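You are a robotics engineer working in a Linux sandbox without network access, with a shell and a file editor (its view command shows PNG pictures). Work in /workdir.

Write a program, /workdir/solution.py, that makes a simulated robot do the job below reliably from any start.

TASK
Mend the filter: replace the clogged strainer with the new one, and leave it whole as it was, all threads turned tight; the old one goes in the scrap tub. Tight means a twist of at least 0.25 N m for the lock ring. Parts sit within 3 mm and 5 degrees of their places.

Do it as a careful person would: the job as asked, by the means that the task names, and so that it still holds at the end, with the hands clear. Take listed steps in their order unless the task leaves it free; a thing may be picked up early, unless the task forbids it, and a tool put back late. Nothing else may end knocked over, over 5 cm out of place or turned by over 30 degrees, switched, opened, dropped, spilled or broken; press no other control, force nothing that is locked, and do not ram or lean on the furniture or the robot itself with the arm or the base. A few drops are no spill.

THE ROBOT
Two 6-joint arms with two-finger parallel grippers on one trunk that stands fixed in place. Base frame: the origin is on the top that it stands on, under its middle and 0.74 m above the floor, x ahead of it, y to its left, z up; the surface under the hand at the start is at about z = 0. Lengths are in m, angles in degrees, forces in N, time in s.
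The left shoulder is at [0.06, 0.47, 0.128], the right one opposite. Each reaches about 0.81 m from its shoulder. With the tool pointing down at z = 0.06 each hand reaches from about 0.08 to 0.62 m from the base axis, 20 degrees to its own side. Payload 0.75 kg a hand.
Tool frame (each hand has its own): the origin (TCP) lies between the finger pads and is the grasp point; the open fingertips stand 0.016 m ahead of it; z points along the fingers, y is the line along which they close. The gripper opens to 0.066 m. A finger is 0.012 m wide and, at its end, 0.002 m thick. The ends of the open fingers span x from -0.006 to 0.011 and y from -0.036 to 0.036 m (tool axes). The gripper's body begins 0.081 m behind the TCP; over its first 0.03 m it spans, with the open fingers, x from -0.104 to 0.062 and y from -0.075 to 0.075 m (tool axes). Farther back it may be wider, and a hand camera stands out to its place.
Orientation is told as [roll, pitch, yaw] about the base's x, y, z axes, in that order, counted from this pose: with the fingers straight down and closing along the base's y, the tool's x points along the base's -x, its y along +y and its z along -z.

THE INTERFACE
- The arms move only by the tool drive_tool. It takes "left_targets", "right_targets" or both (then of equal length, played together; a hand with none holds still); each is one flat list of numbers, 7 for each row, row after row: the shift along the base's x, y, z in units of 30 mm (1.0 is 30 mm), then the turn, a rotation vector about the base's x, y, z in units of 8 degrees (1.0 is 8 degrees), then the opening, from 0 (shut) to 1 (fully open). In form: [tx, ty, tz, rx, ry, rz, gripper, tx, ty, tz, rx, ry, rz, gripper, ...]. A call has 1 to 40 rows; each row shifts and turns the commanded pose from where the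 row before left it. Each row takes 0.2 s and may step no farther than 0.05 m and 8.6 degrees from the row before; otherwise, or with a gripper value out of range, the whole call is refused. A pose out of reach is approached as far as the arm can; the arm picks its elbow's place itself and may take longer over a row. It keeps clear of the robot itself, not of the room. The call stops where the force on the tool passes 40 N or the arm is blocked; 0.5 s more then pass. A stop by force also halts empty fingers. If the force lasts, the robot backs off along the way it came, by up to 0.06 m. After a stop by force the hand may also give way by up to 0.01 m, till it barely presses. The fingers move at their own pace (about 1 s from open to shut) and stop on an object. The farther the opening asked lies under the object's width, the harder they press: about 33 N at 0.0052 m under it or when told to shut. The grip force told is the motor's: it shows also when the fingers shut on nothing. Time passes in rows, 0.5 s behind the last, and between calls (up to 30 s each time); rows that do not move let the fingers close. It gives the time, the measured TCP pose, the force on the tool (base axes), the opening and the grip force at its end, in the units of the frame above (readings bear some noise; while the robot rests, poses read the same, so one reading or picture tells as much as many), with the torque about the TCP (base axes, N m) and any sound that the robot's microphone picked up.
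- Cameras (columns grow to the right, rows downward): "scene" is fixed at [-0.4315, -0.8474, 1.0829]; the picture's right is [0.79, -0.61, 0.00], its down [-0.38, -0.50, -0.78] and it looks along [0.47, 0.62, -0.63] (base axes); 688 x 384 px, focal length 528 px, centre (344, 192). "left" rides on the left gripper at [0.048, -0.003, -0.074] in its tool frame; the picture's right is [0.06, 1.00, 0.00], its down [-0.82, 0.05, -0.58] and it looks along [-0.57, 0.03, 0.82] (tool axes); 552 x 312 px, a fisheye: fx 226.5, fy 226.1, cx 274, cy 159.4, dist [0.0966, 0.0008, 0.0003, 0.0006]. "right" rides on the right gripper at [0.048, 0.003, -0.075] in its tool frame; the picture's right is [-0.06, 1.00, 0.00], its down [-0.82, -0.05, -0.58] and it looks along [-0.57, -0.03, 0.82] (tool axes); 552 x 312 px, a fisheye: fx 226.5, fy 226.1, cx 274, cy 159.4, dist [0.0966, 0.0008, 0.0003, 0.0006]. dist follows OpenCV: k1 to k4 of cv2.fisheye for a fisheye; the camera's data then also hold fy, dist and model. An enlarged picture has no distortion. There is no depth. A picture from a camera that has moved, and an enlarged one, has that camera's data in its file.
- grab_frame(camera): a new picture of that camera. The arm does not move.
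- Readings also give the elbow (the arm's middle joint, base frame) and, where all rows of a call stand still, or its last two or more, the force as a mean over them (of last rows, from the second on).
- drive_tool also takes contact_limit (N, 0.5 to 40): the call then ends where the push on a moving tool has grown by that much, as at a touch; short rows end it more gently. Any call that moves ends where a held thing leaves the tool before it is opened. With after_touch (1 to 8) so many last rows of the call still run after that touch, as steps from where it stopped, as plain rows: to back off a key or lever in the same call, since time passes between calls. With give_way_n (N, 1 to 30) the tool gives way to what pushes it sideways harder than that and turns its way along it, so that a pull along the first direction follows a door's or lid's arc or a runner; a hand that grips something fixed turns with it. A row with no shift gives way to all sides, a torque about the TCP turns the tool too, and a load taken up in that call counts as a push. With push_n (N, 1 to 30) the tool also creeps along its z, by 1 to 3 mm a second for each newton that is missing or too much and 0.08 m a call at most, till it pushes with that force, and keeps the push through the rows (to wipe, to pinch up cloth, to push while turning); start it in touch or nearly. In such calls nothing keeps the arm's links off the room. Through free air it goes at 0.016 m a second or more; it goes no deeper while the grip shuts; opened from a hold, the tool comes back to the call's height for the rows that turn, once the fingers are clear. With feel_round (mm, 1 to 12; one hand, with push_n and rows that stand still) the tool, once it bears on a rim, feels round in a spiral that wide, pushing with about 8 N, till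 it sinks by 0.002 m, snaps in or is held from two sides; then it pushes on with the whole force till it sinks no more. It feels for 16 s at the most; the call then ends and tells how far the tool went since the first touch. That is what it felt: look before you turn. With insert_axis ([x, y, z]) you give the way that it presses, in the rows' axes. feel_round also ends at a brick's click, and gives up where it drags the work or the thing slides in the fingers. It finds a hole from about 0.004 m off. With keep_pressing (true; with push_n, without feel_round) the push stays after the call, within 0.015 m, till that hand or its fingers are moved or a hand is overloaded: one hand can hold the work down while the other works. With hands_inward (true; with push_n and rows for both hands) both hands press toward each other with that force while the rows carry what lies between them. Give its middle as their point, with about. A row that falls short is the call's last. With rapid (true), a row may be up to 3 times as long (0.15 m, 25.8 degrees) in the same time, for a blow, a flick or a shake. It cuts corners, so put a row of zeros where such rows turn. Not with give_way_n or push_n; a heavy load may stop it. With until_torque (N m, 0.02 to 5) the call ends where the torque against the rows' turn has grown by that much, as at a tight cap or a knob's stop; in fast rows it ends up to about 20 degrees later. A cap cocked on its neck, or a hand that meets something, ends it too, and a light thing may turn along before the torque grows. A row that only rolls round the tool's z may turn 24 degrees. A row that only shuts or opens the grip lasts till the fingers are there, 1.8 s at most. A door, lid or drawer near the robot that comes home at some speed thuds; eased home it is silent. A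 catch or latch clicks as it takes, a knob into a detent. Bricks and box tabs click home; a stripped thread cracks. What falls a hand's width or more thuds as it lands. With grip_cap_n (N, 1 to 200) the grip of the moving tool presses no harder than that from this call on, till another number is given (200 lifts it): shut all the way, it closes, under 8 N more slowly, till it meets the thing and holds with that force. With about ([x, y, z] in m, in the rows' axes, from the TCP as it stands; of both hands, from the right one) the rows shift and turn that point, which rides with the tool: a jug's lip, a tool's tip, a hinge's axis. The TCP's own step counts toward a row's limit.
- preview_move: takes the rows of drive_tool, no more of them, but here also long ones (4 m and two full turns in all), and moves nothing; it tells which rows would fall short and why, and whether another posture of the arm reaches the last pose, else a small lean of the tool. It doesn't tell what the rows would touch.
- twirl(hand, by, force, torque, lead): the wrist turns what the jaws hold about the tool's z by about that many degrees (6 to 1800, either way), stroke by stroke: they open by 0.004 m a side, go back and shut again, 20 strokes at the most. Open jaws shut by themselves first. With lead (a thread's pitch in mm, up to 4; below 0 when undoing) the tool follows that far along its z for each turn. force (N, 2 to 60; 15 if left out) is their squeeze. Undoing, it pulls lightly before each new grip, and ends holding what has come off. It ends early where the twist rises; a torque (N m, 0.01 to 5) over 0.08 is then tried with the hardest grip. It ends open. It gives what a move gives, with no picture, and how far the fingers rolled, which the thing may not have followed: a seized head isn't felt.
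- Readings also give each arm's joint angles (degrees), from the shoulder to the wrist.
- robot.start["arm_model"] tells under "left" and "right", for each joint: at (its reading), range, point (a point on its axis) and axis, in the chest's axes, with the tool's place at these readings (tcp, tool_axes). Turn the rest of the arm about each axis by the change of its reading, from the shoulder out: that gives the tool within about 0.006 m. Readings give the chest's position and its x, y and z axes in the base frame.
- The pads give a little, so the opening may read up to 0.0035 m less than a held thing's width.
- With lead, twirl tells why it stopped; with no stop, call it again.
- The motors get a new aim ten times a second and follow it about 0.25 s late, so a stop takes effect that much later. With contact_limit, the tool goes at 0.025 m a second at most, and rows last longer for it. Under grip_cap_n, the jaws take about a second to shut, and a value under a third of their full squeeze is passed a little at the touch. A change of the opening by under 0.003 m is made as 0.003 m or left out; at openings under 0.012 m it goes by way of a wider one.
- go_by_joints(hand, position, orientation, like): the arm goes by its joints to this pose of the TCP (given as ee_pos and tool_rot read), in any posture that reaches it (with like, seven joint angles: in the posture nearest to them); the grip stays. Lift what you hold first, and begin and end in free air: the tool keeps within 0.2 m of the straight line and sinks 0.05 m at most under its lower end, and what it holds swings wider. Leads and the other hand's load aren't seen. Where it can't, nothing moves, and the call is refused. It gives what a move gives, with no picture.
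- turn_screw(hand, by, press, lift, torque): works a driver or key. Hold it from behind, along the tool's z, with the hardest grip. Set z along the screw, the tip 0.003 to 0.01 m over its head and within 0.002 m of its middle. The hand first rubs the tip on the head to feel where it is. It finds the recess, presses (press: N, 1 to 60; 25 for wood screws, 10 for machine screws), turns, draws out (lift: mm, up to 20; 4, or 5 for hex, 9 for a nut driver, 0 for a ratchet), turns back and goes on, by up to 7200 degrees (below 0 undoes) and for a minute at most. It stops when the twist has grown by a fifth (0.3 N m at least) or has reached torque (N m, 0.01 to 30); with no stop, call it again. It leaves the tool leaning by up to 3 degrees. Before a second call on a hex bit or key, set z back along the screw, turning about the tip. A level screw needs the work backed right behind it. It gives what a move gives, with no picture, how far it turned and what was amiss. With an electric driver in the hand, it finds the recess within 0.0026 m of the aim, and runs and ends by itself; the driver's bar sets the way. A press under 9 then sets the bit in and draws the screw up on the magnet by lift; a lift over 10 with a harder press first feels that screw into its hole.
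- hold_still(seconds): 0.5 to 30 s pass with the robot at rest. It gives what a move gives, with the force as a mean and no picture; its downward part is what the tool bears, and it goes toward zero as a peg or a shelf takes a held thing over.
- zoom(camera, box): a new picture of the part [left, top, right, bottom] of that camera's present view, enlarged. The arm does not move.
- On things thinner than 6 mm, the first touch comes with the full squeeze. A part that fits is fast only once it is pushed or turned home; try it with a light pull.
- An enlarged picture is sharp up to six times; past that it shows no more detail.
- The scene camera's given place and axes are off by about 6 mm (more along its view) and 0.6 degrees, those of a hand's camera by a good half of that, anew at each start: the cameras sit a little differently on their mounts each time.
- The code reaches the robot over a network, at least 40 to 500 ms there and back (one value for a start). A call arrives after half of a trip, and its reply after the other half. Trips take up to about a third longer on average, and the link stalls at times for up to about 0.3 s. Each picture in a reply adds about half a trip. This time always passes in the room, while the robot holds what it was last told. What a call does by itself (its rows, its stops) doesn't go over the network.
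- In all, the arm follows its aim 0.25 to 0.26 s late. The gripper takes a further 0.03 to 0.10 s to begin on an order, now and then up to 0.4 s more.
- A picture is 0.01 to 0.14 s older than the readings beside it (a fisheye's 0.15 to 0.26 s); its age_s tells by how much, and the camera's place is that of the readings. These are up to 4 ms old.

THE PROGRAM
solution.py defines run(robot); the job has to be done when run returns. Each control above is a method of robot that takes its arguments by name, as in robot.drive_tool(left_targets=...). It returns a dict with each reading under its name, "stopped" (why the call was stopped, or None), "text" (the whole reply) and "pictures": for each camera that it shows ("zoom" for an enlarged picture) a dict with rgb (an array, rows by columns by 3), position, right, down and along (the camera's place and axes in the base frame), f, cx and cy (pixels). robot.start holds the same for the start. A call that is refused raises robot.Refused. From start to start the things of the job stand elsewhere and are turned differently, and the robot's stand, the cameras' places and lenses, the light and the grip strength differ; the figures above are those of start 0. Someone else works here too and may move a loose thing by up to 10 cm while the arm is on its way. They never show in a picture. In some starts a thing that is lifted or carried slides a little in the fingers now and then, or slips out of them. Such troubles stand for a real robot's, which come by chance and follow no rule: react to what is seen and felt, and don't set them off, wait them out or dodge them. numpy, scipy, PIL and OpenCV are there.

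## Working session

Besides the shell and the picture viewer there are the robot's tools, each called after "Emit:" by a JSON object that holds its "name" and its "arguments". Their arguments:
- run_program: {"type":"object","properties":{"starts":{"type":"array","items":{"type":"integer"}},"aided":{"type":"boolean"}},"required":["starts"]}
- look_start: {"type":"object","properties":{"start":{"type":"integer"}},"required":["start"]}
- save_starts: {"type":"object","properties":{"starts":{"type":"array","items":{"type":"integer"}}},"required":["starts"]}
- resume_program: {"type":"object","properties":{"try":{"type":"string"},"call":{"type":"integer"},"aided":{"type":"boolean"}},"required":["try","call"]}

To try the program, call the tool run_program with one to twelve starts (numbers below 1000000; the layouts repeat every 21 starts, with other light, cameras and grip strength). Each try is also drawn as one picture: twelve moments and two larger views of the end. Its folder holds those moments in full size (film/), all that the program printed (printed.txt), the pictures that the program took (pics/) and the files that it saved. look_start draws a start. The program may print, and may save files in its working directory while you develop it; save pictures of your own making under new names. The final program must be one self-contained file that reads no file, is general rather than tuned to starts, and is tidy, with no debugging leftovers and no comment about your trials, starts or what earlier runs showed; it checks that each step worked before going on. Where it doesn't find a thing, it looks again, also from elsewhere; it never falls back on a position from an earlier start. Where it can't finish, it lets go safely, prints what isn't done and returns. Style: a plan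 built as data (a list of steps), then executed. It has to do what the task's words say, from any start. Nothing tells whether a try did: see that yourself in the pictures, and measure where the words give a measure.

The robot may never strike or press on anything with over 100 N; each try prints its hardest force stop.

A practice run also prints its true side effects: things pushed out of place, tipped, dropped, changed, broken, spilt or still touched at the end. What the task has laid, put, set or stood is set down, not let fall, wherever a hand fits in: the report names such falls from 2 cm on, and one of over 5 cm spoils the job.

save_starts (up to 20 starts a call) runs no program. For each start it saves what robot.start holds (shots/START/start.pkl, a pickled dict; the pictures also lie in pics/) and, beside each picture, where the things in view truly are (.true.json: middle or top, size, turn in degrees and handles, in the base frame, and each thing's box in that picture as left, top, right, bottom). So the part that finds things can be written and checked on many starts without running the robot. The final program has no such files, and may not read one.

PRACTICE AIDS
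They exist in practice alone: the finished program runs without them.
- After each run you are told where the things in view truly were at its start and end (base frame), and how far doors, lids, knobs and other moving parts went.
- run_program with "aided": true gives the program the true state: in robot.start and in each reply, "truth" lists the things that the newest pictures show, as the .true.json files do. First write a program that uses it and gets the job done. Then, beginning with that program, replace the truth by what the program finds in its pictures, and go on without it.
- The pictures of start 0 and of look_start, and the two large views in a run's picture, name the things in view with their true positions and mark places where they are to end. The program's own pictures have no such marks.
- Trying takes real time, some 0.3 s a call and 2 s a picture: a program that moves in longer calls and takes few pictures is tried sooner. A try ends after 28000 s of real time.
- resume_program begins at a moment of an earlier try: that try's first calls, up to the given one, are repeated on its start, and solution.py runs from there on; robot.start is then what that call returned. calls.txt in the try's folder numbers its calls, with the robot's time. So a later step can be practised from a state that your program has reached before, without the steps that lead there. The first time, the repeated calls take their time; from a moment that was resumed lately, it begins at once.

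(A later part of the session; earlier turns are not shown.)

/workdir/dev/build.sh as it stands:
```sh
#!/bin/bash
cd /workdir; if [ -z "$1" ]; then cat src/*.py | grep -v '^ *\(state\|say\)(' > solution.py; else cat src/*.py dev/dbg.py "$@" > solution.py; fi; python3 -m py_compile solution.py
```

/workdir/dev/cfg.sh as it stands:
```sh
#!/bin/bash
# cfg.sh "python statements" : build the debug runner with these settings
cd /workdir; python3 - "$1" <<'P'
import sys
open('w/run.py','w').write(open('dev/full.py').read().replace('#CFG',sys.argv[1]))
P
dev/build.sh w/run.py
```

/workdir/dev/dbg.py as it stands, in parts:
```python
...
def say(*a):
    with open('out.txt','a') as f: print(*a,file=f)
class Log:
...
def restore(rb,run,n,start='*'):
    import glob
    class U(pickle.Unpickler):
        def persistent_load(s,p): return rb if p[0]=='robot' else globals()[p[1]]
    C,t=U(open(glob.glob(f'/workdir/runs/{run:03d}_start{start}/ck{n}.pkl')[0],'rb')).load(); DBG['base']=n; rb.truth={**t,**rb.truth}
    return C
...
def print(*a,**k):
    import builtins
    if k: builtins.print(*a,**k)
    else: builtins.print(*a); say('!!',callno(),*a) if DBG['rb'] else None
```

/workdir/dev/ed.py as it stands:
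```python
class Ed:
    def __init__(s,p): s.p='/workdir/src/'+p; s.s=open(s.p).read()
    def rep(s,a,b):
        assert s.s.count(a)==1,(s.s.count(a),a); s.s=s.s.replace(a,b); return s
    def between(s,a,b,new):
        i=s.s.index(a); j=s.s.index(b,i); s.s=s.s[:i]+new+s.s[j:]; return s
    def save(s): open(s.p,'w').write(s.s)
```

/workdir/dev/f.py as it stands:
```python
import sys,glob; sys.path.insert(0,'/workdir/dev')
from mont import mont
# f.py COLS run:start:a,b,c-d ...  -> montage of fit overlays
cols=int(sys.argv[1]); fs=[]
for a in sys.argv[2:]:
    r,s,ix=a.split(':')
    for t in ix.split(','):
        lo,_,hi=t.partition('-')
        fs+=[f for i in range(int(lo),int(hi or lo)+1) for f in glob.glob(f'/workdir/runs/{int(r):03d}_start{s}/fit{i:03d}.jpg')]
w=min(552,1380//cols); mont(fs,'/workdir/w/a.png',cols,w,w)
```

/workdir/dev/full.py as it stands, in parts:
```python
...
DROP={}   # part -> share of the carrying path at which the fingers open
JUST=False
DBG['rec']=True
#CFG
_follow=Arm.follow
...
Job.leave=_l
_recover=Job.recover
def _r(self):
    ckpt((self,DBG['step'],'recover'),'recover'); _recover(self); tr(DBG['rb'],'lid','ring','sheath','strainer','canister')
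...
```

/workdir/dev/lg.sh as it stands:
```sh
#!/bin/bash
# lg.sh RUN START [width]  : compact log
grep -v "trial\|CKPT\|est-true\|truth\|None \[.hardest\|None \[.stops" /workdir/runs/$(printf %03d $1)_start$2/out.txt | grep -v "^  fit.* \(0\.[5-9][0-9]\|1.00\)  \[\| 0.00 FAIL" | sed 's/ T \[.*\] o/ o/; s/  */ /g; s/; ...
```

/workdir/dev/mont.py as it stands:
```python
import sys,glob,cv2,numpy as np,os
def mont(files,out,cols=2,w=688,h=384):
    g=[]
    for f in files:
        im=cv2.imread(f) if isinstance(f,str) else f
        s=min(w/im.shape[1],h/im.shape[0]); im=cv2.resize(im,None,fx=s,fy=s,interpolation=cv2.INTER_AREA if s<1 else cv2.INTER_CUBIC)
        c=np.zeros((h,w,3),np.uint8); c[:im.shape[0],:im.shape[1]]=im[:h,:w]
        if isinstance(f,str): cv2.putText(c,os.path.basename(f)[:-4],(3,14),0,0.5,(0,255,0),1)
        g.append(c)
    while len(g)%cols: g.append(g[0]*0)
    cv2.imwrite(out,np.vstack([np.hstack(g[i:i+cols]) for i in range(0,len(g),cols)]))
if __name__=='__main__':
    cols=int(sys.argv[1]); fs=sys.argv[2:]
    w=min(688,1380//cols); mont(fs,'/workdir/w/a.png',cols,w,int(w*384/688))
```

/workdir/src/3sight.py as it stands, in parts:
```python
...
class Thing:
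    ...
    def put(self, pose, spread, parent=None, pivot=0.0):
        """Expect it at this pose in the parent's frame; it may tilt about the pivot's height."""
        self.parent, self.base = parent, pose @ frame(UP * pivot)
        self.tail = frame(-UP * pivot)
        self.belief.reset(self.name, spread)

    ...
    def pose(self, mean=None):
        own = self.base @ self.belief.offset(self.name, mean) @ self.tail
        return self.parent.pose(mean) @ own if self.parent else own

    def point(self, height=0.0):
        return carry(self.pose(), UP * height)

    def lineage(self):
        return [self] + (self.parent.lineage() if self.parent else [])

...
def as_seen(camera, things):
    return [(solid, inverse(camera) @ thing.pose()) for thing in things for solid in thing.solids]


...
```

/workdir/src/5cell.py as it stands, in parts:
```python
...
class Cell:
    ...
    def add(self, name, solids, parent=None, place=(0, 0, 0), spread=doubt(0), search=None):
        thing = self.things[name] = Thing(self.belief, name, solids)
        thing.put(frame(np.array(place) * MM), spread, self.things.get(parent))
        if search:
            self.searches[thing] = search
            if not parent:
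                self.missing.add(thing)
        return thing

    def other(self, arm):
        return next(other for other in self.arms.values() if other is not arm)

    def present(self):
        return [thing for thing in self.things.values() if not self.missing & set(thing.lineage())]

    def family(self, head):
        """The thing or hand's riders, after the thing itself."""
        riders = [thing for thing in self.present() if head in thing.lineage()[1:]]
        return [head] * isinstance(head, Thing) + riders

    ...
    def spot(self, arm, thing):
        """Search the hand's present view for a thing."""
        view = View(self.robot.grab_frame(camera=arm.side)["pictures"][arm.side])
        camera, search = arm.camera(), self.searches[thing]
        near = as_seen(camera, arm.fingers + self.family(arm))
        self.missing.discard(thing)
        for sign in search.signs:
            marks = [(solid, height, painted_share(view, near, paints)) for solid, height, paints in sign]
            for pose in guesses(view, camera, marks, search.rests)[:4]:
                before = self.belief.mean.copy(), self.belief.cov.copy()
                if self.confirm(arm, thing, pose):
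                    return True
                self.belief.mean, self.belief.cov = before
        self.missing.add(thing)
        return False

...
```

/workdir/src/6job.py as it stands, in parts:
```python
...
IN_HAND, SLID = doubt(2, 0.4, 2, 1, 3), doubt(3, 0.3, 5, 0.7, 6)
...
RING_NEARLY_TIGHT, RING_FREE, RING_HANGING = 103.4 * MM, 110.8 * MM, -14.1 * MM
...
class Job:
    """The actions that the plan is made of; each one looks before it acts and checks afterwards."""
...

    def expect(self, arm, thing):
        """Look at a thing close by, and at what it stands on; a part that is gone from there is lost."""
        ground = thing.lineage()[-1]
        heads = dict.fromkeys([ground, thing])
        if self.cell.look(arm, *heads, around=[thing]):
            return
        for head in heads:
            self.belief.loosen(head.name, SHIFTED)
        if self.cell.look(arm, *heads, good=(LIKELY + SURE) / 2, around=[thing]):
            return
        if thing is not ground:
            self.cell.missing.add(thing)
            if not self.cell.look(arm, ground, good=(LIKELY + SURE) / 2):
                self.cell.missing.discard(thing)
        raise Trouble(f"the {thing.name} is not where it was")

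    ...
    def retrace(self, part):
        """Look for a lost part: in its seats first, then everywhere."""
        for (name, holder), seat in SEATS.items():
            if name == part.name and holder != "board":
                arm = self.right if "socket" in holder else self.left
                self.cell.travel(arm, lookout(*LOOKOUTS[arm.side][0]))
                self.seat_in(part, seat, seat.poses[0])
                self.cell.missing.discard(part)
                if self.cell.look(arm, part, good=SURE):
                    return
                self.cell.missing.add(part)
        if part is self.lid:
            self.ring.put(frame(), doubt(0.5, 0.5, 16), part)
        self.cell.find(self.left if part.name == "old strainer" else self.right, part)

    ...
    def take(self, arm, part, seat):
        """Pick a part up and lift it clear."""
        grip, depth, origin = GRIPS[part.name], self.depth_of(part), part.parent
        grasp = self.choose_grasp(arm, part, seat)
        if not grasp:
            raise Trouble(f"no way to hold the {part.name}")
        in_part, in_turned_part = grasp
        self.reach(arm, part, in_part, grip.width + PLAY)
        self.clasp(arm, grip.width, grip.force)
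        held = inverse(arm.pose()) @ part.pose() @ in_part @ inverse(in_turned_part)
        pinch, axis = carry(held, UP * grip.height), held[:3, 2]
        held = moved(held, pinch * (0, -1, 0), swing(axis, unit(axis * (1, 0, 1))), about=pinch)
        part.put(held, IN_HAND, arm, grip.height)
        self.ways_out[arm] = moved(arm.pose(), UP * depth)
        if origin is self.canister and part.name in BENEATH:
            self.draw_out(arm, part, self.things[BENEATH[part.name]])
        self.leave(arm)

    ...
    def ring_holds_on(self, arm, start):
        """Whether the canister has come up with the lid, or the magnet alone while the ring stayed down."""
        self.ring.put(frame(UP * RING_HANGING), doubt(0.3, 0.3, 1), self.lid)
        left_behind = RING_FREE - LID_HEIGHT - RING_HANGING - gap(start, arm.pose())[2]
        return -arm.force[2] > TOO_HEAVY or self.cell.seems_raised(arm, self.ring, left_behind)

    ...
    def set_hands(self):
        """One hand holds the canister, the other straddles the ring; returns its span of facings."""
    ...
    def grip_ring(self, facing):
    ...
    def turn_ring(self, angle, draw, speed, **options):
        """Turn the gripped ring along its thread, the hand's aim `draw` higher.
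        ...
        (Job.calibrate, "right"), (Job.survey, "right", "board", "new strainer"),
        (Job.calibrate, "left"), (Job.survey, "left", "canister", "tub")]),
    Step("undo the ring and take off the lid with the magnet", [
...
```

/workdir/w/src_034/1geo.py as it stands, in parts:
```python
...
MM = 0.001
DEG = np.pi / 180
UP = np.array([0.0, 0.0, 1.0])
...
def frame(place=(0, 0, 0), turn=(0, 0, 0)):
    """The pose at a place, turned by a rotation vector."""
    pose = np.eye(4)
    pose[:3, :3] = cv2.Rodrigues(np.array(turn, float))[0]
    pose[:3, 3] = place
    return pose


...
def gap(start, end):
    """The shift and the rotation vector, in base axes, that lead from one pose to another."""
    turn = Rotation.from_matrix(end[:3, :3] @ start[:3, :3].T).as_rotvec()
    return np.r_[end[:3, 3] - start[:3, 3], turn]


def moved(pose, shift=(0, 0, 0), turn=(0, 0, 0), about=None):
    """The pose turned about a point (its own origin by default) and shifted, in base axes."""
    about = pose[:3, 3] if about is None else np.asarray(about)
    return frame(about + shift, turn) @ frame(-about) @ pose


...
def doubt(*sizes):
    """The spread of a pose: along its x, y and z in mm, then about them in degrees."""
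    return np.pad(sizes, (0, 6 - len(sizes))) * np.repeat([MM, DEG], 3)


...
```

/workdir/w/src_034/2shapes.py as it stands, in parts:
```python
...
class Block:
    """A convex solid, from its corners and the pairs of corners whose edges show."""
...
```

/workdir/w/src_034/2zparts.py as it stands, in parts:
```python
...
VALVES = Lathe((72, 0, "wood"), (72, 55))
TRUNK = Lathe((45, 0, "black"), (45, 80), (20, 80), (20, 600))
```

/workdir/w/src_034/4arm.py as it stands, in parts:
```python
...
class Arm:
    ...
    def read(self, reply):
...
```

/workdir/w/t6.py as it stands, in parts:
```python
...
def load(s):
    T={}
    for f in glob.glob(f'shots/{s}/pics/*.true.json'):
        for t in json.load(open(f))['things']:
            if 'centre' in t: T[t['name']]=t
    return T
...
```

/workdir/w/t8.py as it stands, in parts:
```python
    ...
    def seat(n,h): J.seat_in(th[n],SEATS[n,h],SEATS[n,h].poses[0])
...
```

```bash
cd /workdir; grep "  fit.* sheath" runs/042_start37/out.txt | grep -v FAIL | tail -8 | cut -c1-90; python3 dev/f.py 4 42:37:48,49,50,51,52,55,59,62,68,77,90,91,92,96,103,104
```

```text
  fit39 c326 R sheath 0.89  [-0.   0.1  0.1] [-0.  0.] 0.2s
  fit41 c328 R sheath 0.86  [0. 0. 0.] [-0.  0.] 0.2s
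  fit43 c333 R sheath 0.89  [ 0. -0. -0.] [ 0. -0.] 0.2s
  fit62 c387 R sheath 0.84  [ 7.5 -4.2  0.4] [0.1 0.2] 0.3s
  fit90 c452 R sheath 0.66  [-3.  -1.  -0.8] [-0.1 -0. ] 0.5s
  fit103 c489 R sheath 0.69  [-12.   -5.7  -4.5] [-1.4 -0.8] 0.7s
  fit106 c510 R sheath 0.69  [-0.4 -0.  -0.6] [-0.1 -0.3] 0.6s
```

View /workdir/w/a.png

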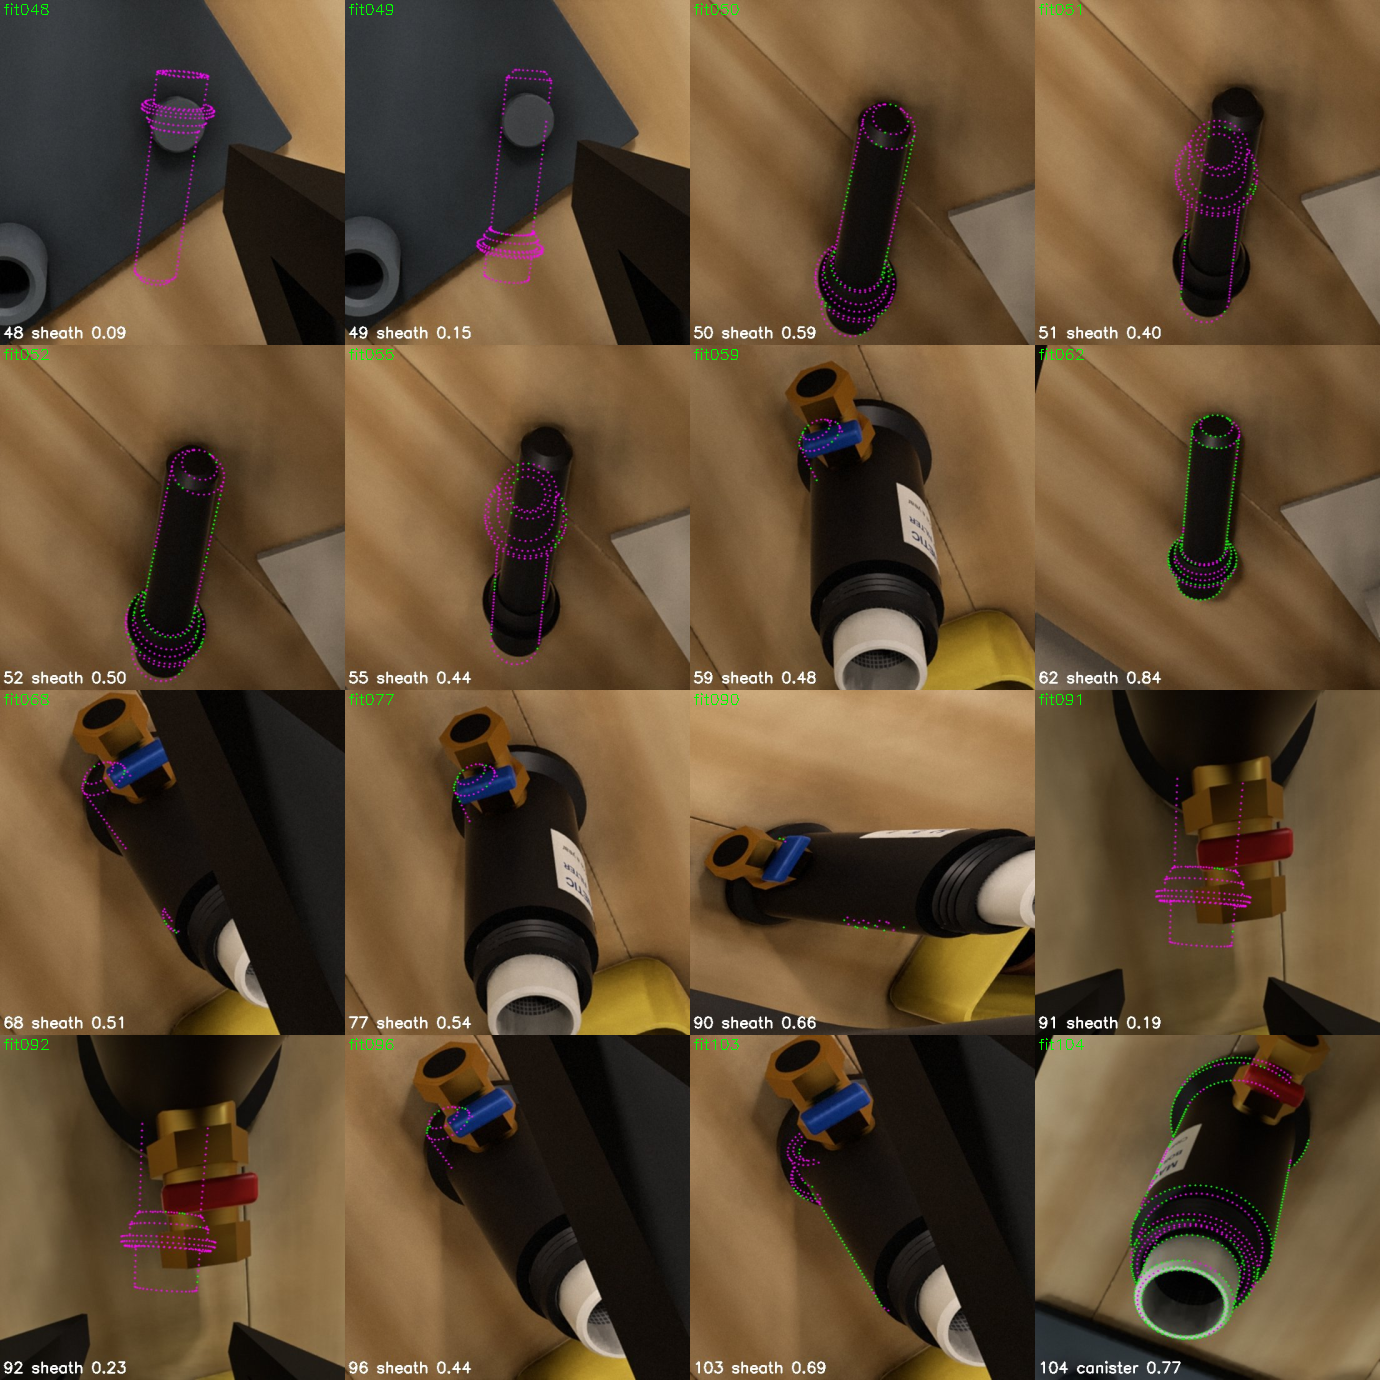

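```bash
cd /workdir; cat > w/mv.py <<'P'
import pickle,glob,numpy as np
for r in sorted(glob.glob('/workdir/runs/0[0-4][0-9]_*')):
    try: log=pickle.load(open(r+'/log.pkl','rb'))
    except: continue
    last={}; out=[]; held=False
    for i,(n,kw,d) in enumerate(log):
        for t in d.get('truth') or []:
            if 'centre' in t and t['name'] in('strainer','filter canister','scrap tub','service board'):
                c=np.array(t['centre']); p=last.get(t['name'])
                if p is not None and np.linalg.norm((c-p)[:2])>0.015 and abs(c[2]-p[2])<0.012 and c[2]<0.075: out.append((i,t['name'],((c-p)*1e3).round().astype(int).tolist()))
                last[t['name']]=c
    if out: print(r.split('/')[-1],out[:4])
P
python3 w/mv.py; cat w/t6.py | head -40; cat w/f2.py | head -40
```

```text
021_start12 [(110, 'filter canister', [13, -10, 5])]
026_start12 [(519, 'filter canister', [17, -5, 0]), (519, 'strainer', [17, -5, 0])]
import sys; sys.path.insert(0,'dev'); sys.path.insert(0,'w')
from off import *
def load(s):
    T={}
    for f in glob.glob(f'shots/{s}/pics/*.true.json'):
        for t in json.load(open(f))['things']:
            if 'centre' in t: T[t['name']]=t
    return T
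F=Fake('runs/018_start1')
def desc(A,tool): 
    q=A.posture(tool); return f"f{np.degrees(heading(tool[:3,1]))-90:.0f} l{np.degrees(np.arccos(-tool[2,2])):.0f}"
for s in map(int,sys.argv[1:]):
    T=load(s); J=Job(F); C=J.cell; th=J.things; C.missing=set(); t0=time.time()
    c=T.get('filter canister',T.get('red magnet')); th['canister'].put(frame([*c['centre'][:2],0]),doubt(1,1))
    b=T['service board']; th['board'].put(frame([*b['centre'][:2],0],UP*(b['yaw']+90)*DEG),doubt(1,1))
    b=T['scrap tub']; th['tub'].put(frame([*b['centre'][:2],0],UP*(b['yaw'])*DEG),doubt(1,1))
    b=T['strainer']; th['new strainer'].put(frame(b['centre'],UP*(b['yaw']+90)*DEG)@frame(turn=(0,b['tilt']*DEG,0))@frame(-UP*.06),doubt(1,1))
    out=[]
    cost,p=J.station(J.right,grasp_pose(.083,85),[th['canister'].pose()],0,.066,th['canister']); out.append(f"hold {cost:.1f} {desc(J.right,p@grasp_pose(.083,85)) if p is not None else ''}")
    out.append(f"turn {J.left.awkwardness(tool_pose(th['canister'].point(.18),J.left.bearing(th['canister'].point()))):.1f}")
    for act,*a in [x for st in PLAN for x in st.actions]:
        if act is Job.stand_up and not upright(th[a[1]].pose()): act,a=Job.move,a+['board']
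        if act is Job.move:
            A,part,seat=C.arms[a[0]],th[a[1]],SEATS[a[1],a[2]]
            try:
                g,g0=J.choose_grasp(A,part,seat); cost,p=J.seat_station(A,g0,part,seat)
                c0=J.station(A,g,[part.pose()],J.depth_of(part),GRIPS[part.name].width+PLAY,part)[0] if upright(part.pose()) else A.awkwardness(part.pose()@g)
                out.append(f"{a[1][:3]} {desc(A,part.pose()@g)} {c0:.0f}>{cost:.0f}")
            except Trouble as e: out.append(f'{a[1]} NONE')
            part.put(seat.poses[0] if a[2]!='board' or p is None else inverse(th['board'].pose())@p,doubt(1,1),th[seat.holder]); out[-1]+=' '+desc(A,p@g0)+str((part.base[:2,3]*1e3).round()) if a[2]=='board' and p is not None else ''
            if a[1]=='lid': J.ring.put(frame(UP*(RING_HANGING if a[2]!='canister' else -.0054)),doubt(1),part)
    print(s,' | '.join(out),f'{time.time()-t0:.1f}s')
src=''.join(open(f).read() for f in sorted(__import__('glob').glob('/workdir/src/*.py')))
exec(open('/workdir/dev/off.py').read())
import re
V=sys.argv[1]; s=src[src.index('class Outline:'):src.index('def painted_share')]
def rep(a,b):
    global s; assert a in s,a; s=s.replace(a,b)
if 'a' in V: rep('(0, 14, 10)','(0, 28, 20, 14, 10)')
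if 'A' in V: rep('(0, 14, 10)','(0, 40, 30, 22, 16, 11)')
if 'b' in V: rep("off, clear = outline.matches(reach)\n","off, clear = outline.matches(reach)\n                clear = clear * (outline.strong + (0.1 if reach > 7 else 1)) / (1 if reach > 7 else 1 + outline.strong)\n")
if 'c' in V: rep("(0.35 * reach)","((0.7 if reach > 7 else 0.35) * reach)")
if 'd' in V: rep("0.3 * signed + 0.2 * signed.clip(None, 0), 0)","0.3 * signed + 0.2 * signed.clip(None, 0), 0) if reach < 8 else np.where(self.strong[:, None], 1.5 * signed - 0.5 * size, 0.5 * size)")
exec(s); FIT=fit
cases=pickle.load(open('/workdir/w/cases.pkl','rb')) if os.path.exists('/workdir/w/cases.pkl') else None
if cases is None:
    cases=[]
    for name,runs in (('canister',"035_start32 035_start38 032_start25 032_start29 034_start49 034_start31 034_start57 032_start27"),('board','035_start32 032_start29 034_start57'),('tub','035_start32 032_start29'),('new strainer','035_start32 034_start57')):
      for run in runs.split():
        text=open(f'/workdir/runs/{run}/out.txt').read(); n=int(re.search(r'fit(\d+) c\d+ [LR] '+name+r' (0\.[4-9]|1.0)',text).group(1)); p=f'/workdir/runs/{run}/rec{n:03d}.pkl'
        belief,view,arm,things,others,good,tries,truth=loadrec(p); c0=belief.cov.copy()
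        _fit(belief,view,arm,things,others,0.3,30)
        for _ in range(2): m=belief.mean; belief.cov=c0.copy(); _fit(belief,view,arm,things,others,0.3,6)
        cases.append((name,p,belief.mean.copy(),carry(inverse(arm.camera()),things[0].point(0.06))))
    pickle.dump(cases,open('/workdir/w/cases.pkl','wb'))
res={}; t=time.time()
for name,p,best,ref in cases:
    belief,view,arm,things,others,good,tries,truth=loadrec(p); m0,c0=belief.mean.copy(),belief.cov.copy(); rng=np.random.default_rng(1)
    point=lambda: carry(inverse(arm.camera()),things[0].point(0.06))
    for k in (0,2,3,4,5,6,8):
        belief.cov=c0.copy(); belief.mean=m0.copy(); base=things[0].base.copy()
        if k:
            sl=belief.free([arm.side+' joints',arm.side+' give']); belief.mean[sl]=best[sl]+np.random.default_rng(k).multivariate_normal(np.zeros(len(sl)),c0[np.ix_(sl,sl)])*1.15
            cam=arm.camera(); ray=cam[:3,:3]@ref; q=cam[:3,3]+ray*(things[0].point(.06)[2]-cam[2,3])/ray[2]
            things[0].base=moved(base,q-things[0].point(.06)+np.r_[rng.normal(0,.008,2),0])
        m=FIT(belief,view,arm,things,others,0.3,int(sys.argv[2])); e=length(point()-ref)*1e3; res.setdefault(name,[]).append((e<4 and m>.6,e>=4 and m>.45)); things[0].base=base
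print(V,{n:(np.sum(r,0).tolist(),len(r)) for n,r in res.items()},f'{time.time()-t:.0f}s')
```

```bash
cd /workdir/dev; python3 - <<'P'
from ed import Ed
Ed('2zparts.py').rep('''TRUNK = Lathe''','''LEAFLET_ROOM = Block([(x, y, z) for front, z in ((115, 0), (195, 275)) for x in (front, 450)
                      for y in (-170, 400)], [], "white")
TRUNK = Lathe''').save()
e=Ed('6job.py')
e.rep('''    def expect(self, arm, thing):''','''    def fence_leaflet(self):
        """Keep the hands out of the room behind the tub, where the leaflet stands."""
        self.cell.unseen.add(self.cell.add("leaflet", [LEAFLET_ROOM], place=self.things["tub"].point() / MM))

    def expect(self, arm, thing):''')
e.rep('''(Job.survey, "left", "canister", "tub")]),''','''(Job.survey, "left", "canister", "tub"), (Job.fence_leaflet,)]),''')
e.rep('''self.ring.put(frame(), doubt(0.5, 0.5, 16), part)''','''self.ring.put(frame(), doubt(1, 1, 16, 4, 4), part, 19 * MM)''')
e.save()
Ed('5cell.py').rep('''        near = as_seen(camera, arm.fingers + self.family(arm))
        self.missing.discard(thing)
''','''        self.missing.add(thing)
        tall = [other for other in self.present() if np.ptp(other.box[:, 2]) > 0.1 and other not in self.unseen]
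        near = as_seen(camera, arm.fingers + self.family(arm) + tall)
        self.missing.discard(thing)
''').save()
P
cd ..; sed -i 's/^    out=\[\]$/    out=[]\n    if os.environ.get("FENCE"): J.fence_leaflet()/' w/t6.py; (python3 w/t6.py $(seq 0 19) > w/t6a.txt 2>&1 &  FENCE=1 python3 w/t6.py $(seq 0 19) > w/t6b.txt 2>&1; wait); sed -i 's/ [0-9.]*s$//' w/t6a.txt w/t6b.txt; diff w/t6a.txt w/t6b.txt | cut -c1-260; head -3 w/t6b.txt | cut -c1-260
```

```text
4c4
< 3 hold 0.8 f75 l85 | turn 0.0 | lid f75 l35 0>0 | she f75 l25 4>0 | old f-60 l85 4>4 | new f38 l25 1>5 | she f69 l25 0>4 | lid f39 l35 0>0
---
> 3 hold 0.9 f75 l85 | turn 0.0 | lid f75 l35 0>0 | she f75 l25 4>0 | old f-60 l85 4>4 | new f38 l25 1>5 | she f69 l25 0>4 | lid f39 l35 0>0
8c8
< 7 hold 0.0 f60 l85 | turn 3.0 | lid f60 l25 0>0 | she f60 l25 4>0 | old f-75 l85 16>4 | new f11 l15 1>5 | she f49 l25 0>4 | lid f34 l25 0>0
---
> 7 hold 0.0 f60 l85 | turn 3.0 | lid f60 l25 0>0 | she f60 l25 4>0 | old f-45 l85 18>4 | new f11 l15 1>5 | she f49 l25 0>4 | lid f34 l25 0>0
11c11
< 10 hold 2.0 f45 l85 | turn 0.0 | lid f75 l15 0>0 | she f75 l25 4>0 | old f-75 l85 5>4 | new f86 l15 0>5 | she f51 l25 0>4 | lid f66 l15 0>0
---
> 10 hold 2.0 f45 l85 | turn 0.0 | lid f75 l15 0>0 | she f75 l25 4>0 | old f-60 l85 5>4 | new f86 l15 0>5 | she f51 l25 0>4 | lid f66 l15 0>0
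0 hold 3.3 f75 l85 | turn 0.0 | lid f90 l15 0>0 | she f90 l25 4>0 | old f-75 l85 4>4 | new f77 l15 0>5 | she f52 l25 0>4 | lid f37 l15 0>0
1 hold 0.1 f75 l85 | turn 0.0 | new f-185 l5 1>3 f24 l85[-10. -10.] | lid f75 l35 0>0 | she f75 l25 4>0 | old f-60 l85 4>5 | new f39 l25 0>5 | she f39 l35 0>4 | lid f39 l35 0>0
2 hold 0.1 f60 l85 | turn 0.0 | lid f60 l35 0>0 | she f60 l25 5>0 | old f-75 l85 7>4 | new f36 l25 0>5 | she f38 l35 0>4 | lid f38 l35 0>0
```

```bash
cd /workdir/dev; python3 - <<'P'
from ed import Ed
e=Ed('6job.py')
e.rep('''        self.ring.put(frame(UP * RING_HANGING), doubt(0.3, 0.3, 1), self.lid)
        left_behind''','''        left_behind''')
e.rep('''        part.put(held, IN_HAND, arm, grip.height)
''','''        part.put(held, IN_HAND, arm, grip.height)
        if part is self.lid:
            self.ring.put(frame(UP * RING_HANGING), doubt(0.3, 0.3, 1), part)
''')
e.save()
s=open('full.py').read()
s=s.replace('JUST=False\n','JUST=False\nMOVE={}\n').replace('_recover=Job.recover\n','''def _shift(t):
    t=t.lineage()[-1]
    if t.name in MOVE: t.base=moved(t.base,np.r_[MOVE.pop(t.name),0]*MM); say('SHIFTED BELIEF',t.name)
_reach=Job.reach; _set=Job.set_down
def _rr(self,arm,thing,*a): _shift(thing); return _reach(self,arm,thing,*a)
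def _ss(self,arm,part,seat): _shift(self.things[seat.holder]); return _set(self,arm,part,seat)
Job.reach=_rr; Job.set_down=_ss
_recover=Job.recover
''')
open('full.py','w').write(s)
P
cd ..; dev/cfg.sh 'MOVE={"canister":(60,-50),"board":(-60,50),"tub":(-60,50),"new strainer":(-70,30)}'
```

```text
(no output)
```

Emit:
{"name": "run_program", "arguments": {"starts": [70,52], "aided": true}}

```text
start 70: the program ran to its end; ended at 1238 s after 665 calls; force stops 0; side effects: none; picture: runs/043_start70/film.png
truly, at the start (base frame, m): filter canister middle [0.304, -0.009, 0.058], turned -79.0 degrees; strainer middle [0.179, -0.322, 0.069], turned -34.0 degrees; filter lid middle [0.304, -0.009, 0.136], turned -79.0 degrees; lock ring middle [0.304, -0.009, 0.112], turned -79.0 degrees; red magnet middle [0.304, -0.009, 0.111], turned -79.0 degrees; scrap tub top [0.214, 0.261, 0.004], turned -83.0 degrees; leaflet middle [0.449, 0.373, 0.133], turned -103.0 degrees; scrap tub middle [0.214, 0.261, 0.025], turned -83.0 degrees; service board middle [0.263, -0.277, 0.027], turned -86.0 degrees
truly, at the end (base frame, m): filter canister middle [0.304, -0.011, 0.058], turned -76.0 degrees; strainer middle [0.305, -0.011, 0.072], turned -65.0 degrees; magnet sheath middle [0.304, -0.011, 0.095], turned -76.0 degrees; filter lid middle [0.305, -0.011, 0.136], turned -82.0 degrees; lock ring middle [0.304, -0.011, 0.112], turned -73.0 degrees; red magnet middle [0.305, -0.011, 0.111], turned -82.0 degrees; clogged strainer middle [0.215, 0.269, 0.023], turned -173.0 degrees; scrap tub top [0.214, 0.261, 0.004], turned -83.0 degrees; scrap tub middle [0.214, 0.261, 0.025], turned -83.0 degrees; service board middle [0.263, -0.277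, 0.027], turned -86.0 degrees; leaflet middle [0.449, 0.373, 0.133], turned -103.0 degrees
Trying to undo the ring and take off the lid with the magnet: the canister is not where it was
Trying to undo the ring and take off the lid with the magnet: the lid is not seen over the narrow socket
Trying to lay the clogged strainer in the tub: the old strainer is not seen over the tub
Trying to put the new strainer in: the new strainer is not where it was
DONE

start 52: the program ran to its end; ended at 1039 s after 639 calls; force stops 0; side effects: none; picture: runs/043_start52/film.png
truly, at the start (base frame, m): filter canister middle [0.212, -0.009, 0.058], turned -109.0 degrees; strainer middle [0.094, -0.252, 0.069], turned -154.0 degrees; filter lid middle [0.212, -0.009, 0.136], turned -109.0 degrees; lock ring middle [0.212, -0.009, 0.112], turned -109.0 degrees; red magnet middle [0.212, -0.009, 0.111], turned -109.0 degrees; scrap tub top [0.118, 0.206, 0.004], turned -88.0 degrees; leaflet middle [0.351, 0.317, 0.133], turned -87.0 degrees; scrap tub middle [0.118, 0.206, 0.025], turned -88.0 degrees; service board middle [0.16, -0.257, 0.027], turned -99.0 degrees
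truly, at the end (base frame, m): filter canister middle [0.214, -0.005, 0.058], turned -106.0 degrees; strainer middle [0.214, -0.005, 0.072], turned -155.0 degrees; magnet sheath middle [0.215, -0.005, 0.095], turned -106.0 degrees; filter lid middle [0.215, -0.006, 0.136], turned -108.0 degrees; lock ring middle [0.214, -0.005, 0.112], turned -70.0 degrees; red magnet middle [0.215, -0.006, 0.111], turned -108.0 degrees; clogged strainer middle [0.127, 0.214, 0.022], turned -179.0 degrees; scrap tub top [0.118, 0.206, 0.004], turned -88.0 degrees; leaflet middle [0.351, 0.317, 0.133], turned -87.0 degrees; service board middle [0.16, -0.257, 0.027], turned -99.0 degrees; scrap tub middle [0.118, 0.206, 0.025], turned -88.0 degrees
Trying to undo the ring and take off the lid with the magnet: the canister is not where it was
Trying to undo the ring and take off the lid with the magnet: the lid is not seen over the narrow socket
Trying to lay the clogged strainer in the tub: the old strainer is not seen over the tub
Trying to put the new strainer in: the new strainer is not where it was
DONE
```

```bash
cd /workdir; tail -3 runs/043_start52/out.txt | cut -c1-100; dev/lg.sh 43 52 120 | grep turned | tail -5; cat > dev/e21.py <<'P'
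def run(robot):
    rb=Log(robot); DBG['rb']=rb
    J,_=restore(rb,43,639,52); L=J.left
    low,high=J.set_hands(); J.grip_ring((low+high)/2); a0=L.pose()
    print('idle',L.torque[2],J.right.torque[2],np.median(J.running_torques))
    for i in range(16):
        J.turn_ring(1.5*DEG,0.0,0.015); rb.grab_frame(camera='scene'); T=rb.truth
        print(f"hand {gap(a0,L.pose())[5]/DEG:.1f} L {L.torque[2]:.2f} R {J.right.torque[2]:.2f} ring {T['lock ring']['yaw']:.0f} can {T['filter canister']['yaw']:.0f}")
    rb.save()
P
dev/build.sh dev/e21.py
```

```text
   truth filter canister [214  -5  58] y-106 t0 | strainer [214  -5  72] y-155 t0 | filter lid [215 
!! 639 DONE
CKPT  call 639
[620] turned -5.8 rose -0.1 twist 0.02 R -0.1 left p [218.1 -14.8 124.5] miss [ 0.1 -0.4 0. ] [ 0.3 -0.1 0.2] F [-3. 6.7
[621] turned -5.7 rose -0.0 twist -0.01 R -0.16 left p [218.2 -15.4 124.5] miss [ 0.1 -0.3 0. ] [ 0.3 -0.1 0.2] F [-2.5 
[622] turned -5.8 rose -0.2 twist 0.01 R -0.09 left p [218. -15.8 124.3] miss [-0.2 -0.1 -0. ] [ 0.2 -0.1 0.3] F [-2.8 7
[623] turned -5.4 rose -0.1 twist 0.05 R -0.15 left p [217.9 -16.4 124.3] miss [-0.1 -0.3 0. ] [ 0.5 -0.2 0.5] F [-1.2 4
[624] turned -4.9 rose -0.1 twist 0.40 R -0.45 left p [217.6 -17. 124.4] miss [-0.2 -0.2 0.2] [ 0.4 -0.4 1.1] F [-0.6 3.
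```

Emit:
{"name": "resume_program", "arguments": {"try": "043_start52", "call": 639, "aided": true}}

```text
start 52: the program ran to its end; ended at 1115 s after 64 calls; force stops 0; side effects: mf pot is still touched; mf ring is still touched; picture: runs/044_start52/film.png
truly, at the start (base frame, m): filter canister middle [0.212, -0.009, 0.058], turned -109.0 degrees; strainer middle [0.094, -0.252, 0.069], turned -154.0 degrees; filter lid middle [0.212, -0.009, 0.136], turned -109.0 degrees; lock ring middle [0.212, -0.009, 0.112], turned -109.0 degrees; red magnet middle [0.212, -0.009, 0.111], turned -109.0 degrees; scrap tub top [0.118, 0.206, 0.004], turned -88.0 degrees; leaflet middle [0.351, 0.317, 0.133], turned -87.0 degrees; scrap tub middle [0.118, 0.206, 0.025], turned -88.0 degrees; service board middle [0.16, -0.257, 0.027], turned -99.0 degrees
truly, at the end (base frame, m): filter canister middle [0.216, -0.003, 0.058], turned -106.0 degrees; filter lid middle [0.216, -0.004, 0.136], turned -108.0 degrees; lock ring middle [0.216, -0.004, 0.113], turned -54.0 degrees; red magnet middle [0.216, -0.004, 0.111], turned -108.0 degrees; clogged strainer middle [0.127, 0.214, 0.022], turned -179.0 degrees; scrap tub top [0.118, 0.206, 0.004], turned -88.0 degrees; scrap tub middle [0.118, 0.206, 0.025], turned -88.0 degrees; service board middle [0.16, -0.257, 0.027], turned -99.0 degrees; leaflet middle [0.351, 0.317, 0.133], turned -87.0 degrees
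idle 0.01 0.01 0.08499999999999999
hand 0.6 L -0.40 R 0.36 ring -69 can -105
hand 1.2 L -0.33 R 0.31 ring -68 can -105
hand 2.2 L -0.30 R 0.25 ring -67 can -105
hand 3.1 L -0.20 R 0.21 ring -67 can -105
hand 4.1 L -0.18 R 0.15 ring -66 can -105
hand 5.3 L -0.12 R 0.07 ring -64 can -105
hand 6.4 L -0.07 R 0.05 ring -63 can -106
hand 7.6 L -0.08 R 0.07 ring -62 can -106
hand 8.8 L -0.09 R 0.02 ring -61 can -106
hand 9.9 L -0.08 R 0.04 ring -60 can -106
hand 11.0 L -0.08 R 0.03 ring -59 can -106
hand 12.0 L -0.11 R 0.02 ring -58 can -106
hand 13.0 L -0.08 R 0.02 ring -57 can -106
hand 14.0 L -0.11 R 0.04 ring -56 can -106
hand 15.1 L -0.09 R 0.02 ring -55 can -106
hand 16.1 L -0.10 R 0.00 ring -54 can -106
```

```bash
cd /workdir && wc -l src/*.py && cat dev/build.sh
```

```text
  141 src/1geo.py
  132 src/2shapes.py
   27 src/2zparts.py
  302 src/3sight.py
  304 src/4arm.py
  226 src/5cell.py
  629 src/6job.py
 1761 total
#!/bin/bash
cd /workdir; if [ -z "$1" ]; then cat src/*.py | grep -v '^ *\(state\|say\)(' > solution.py; else cat src/*.py dev/dbg.py "$@" > solution.py; fi; python3 -m py_compile solution.py
```

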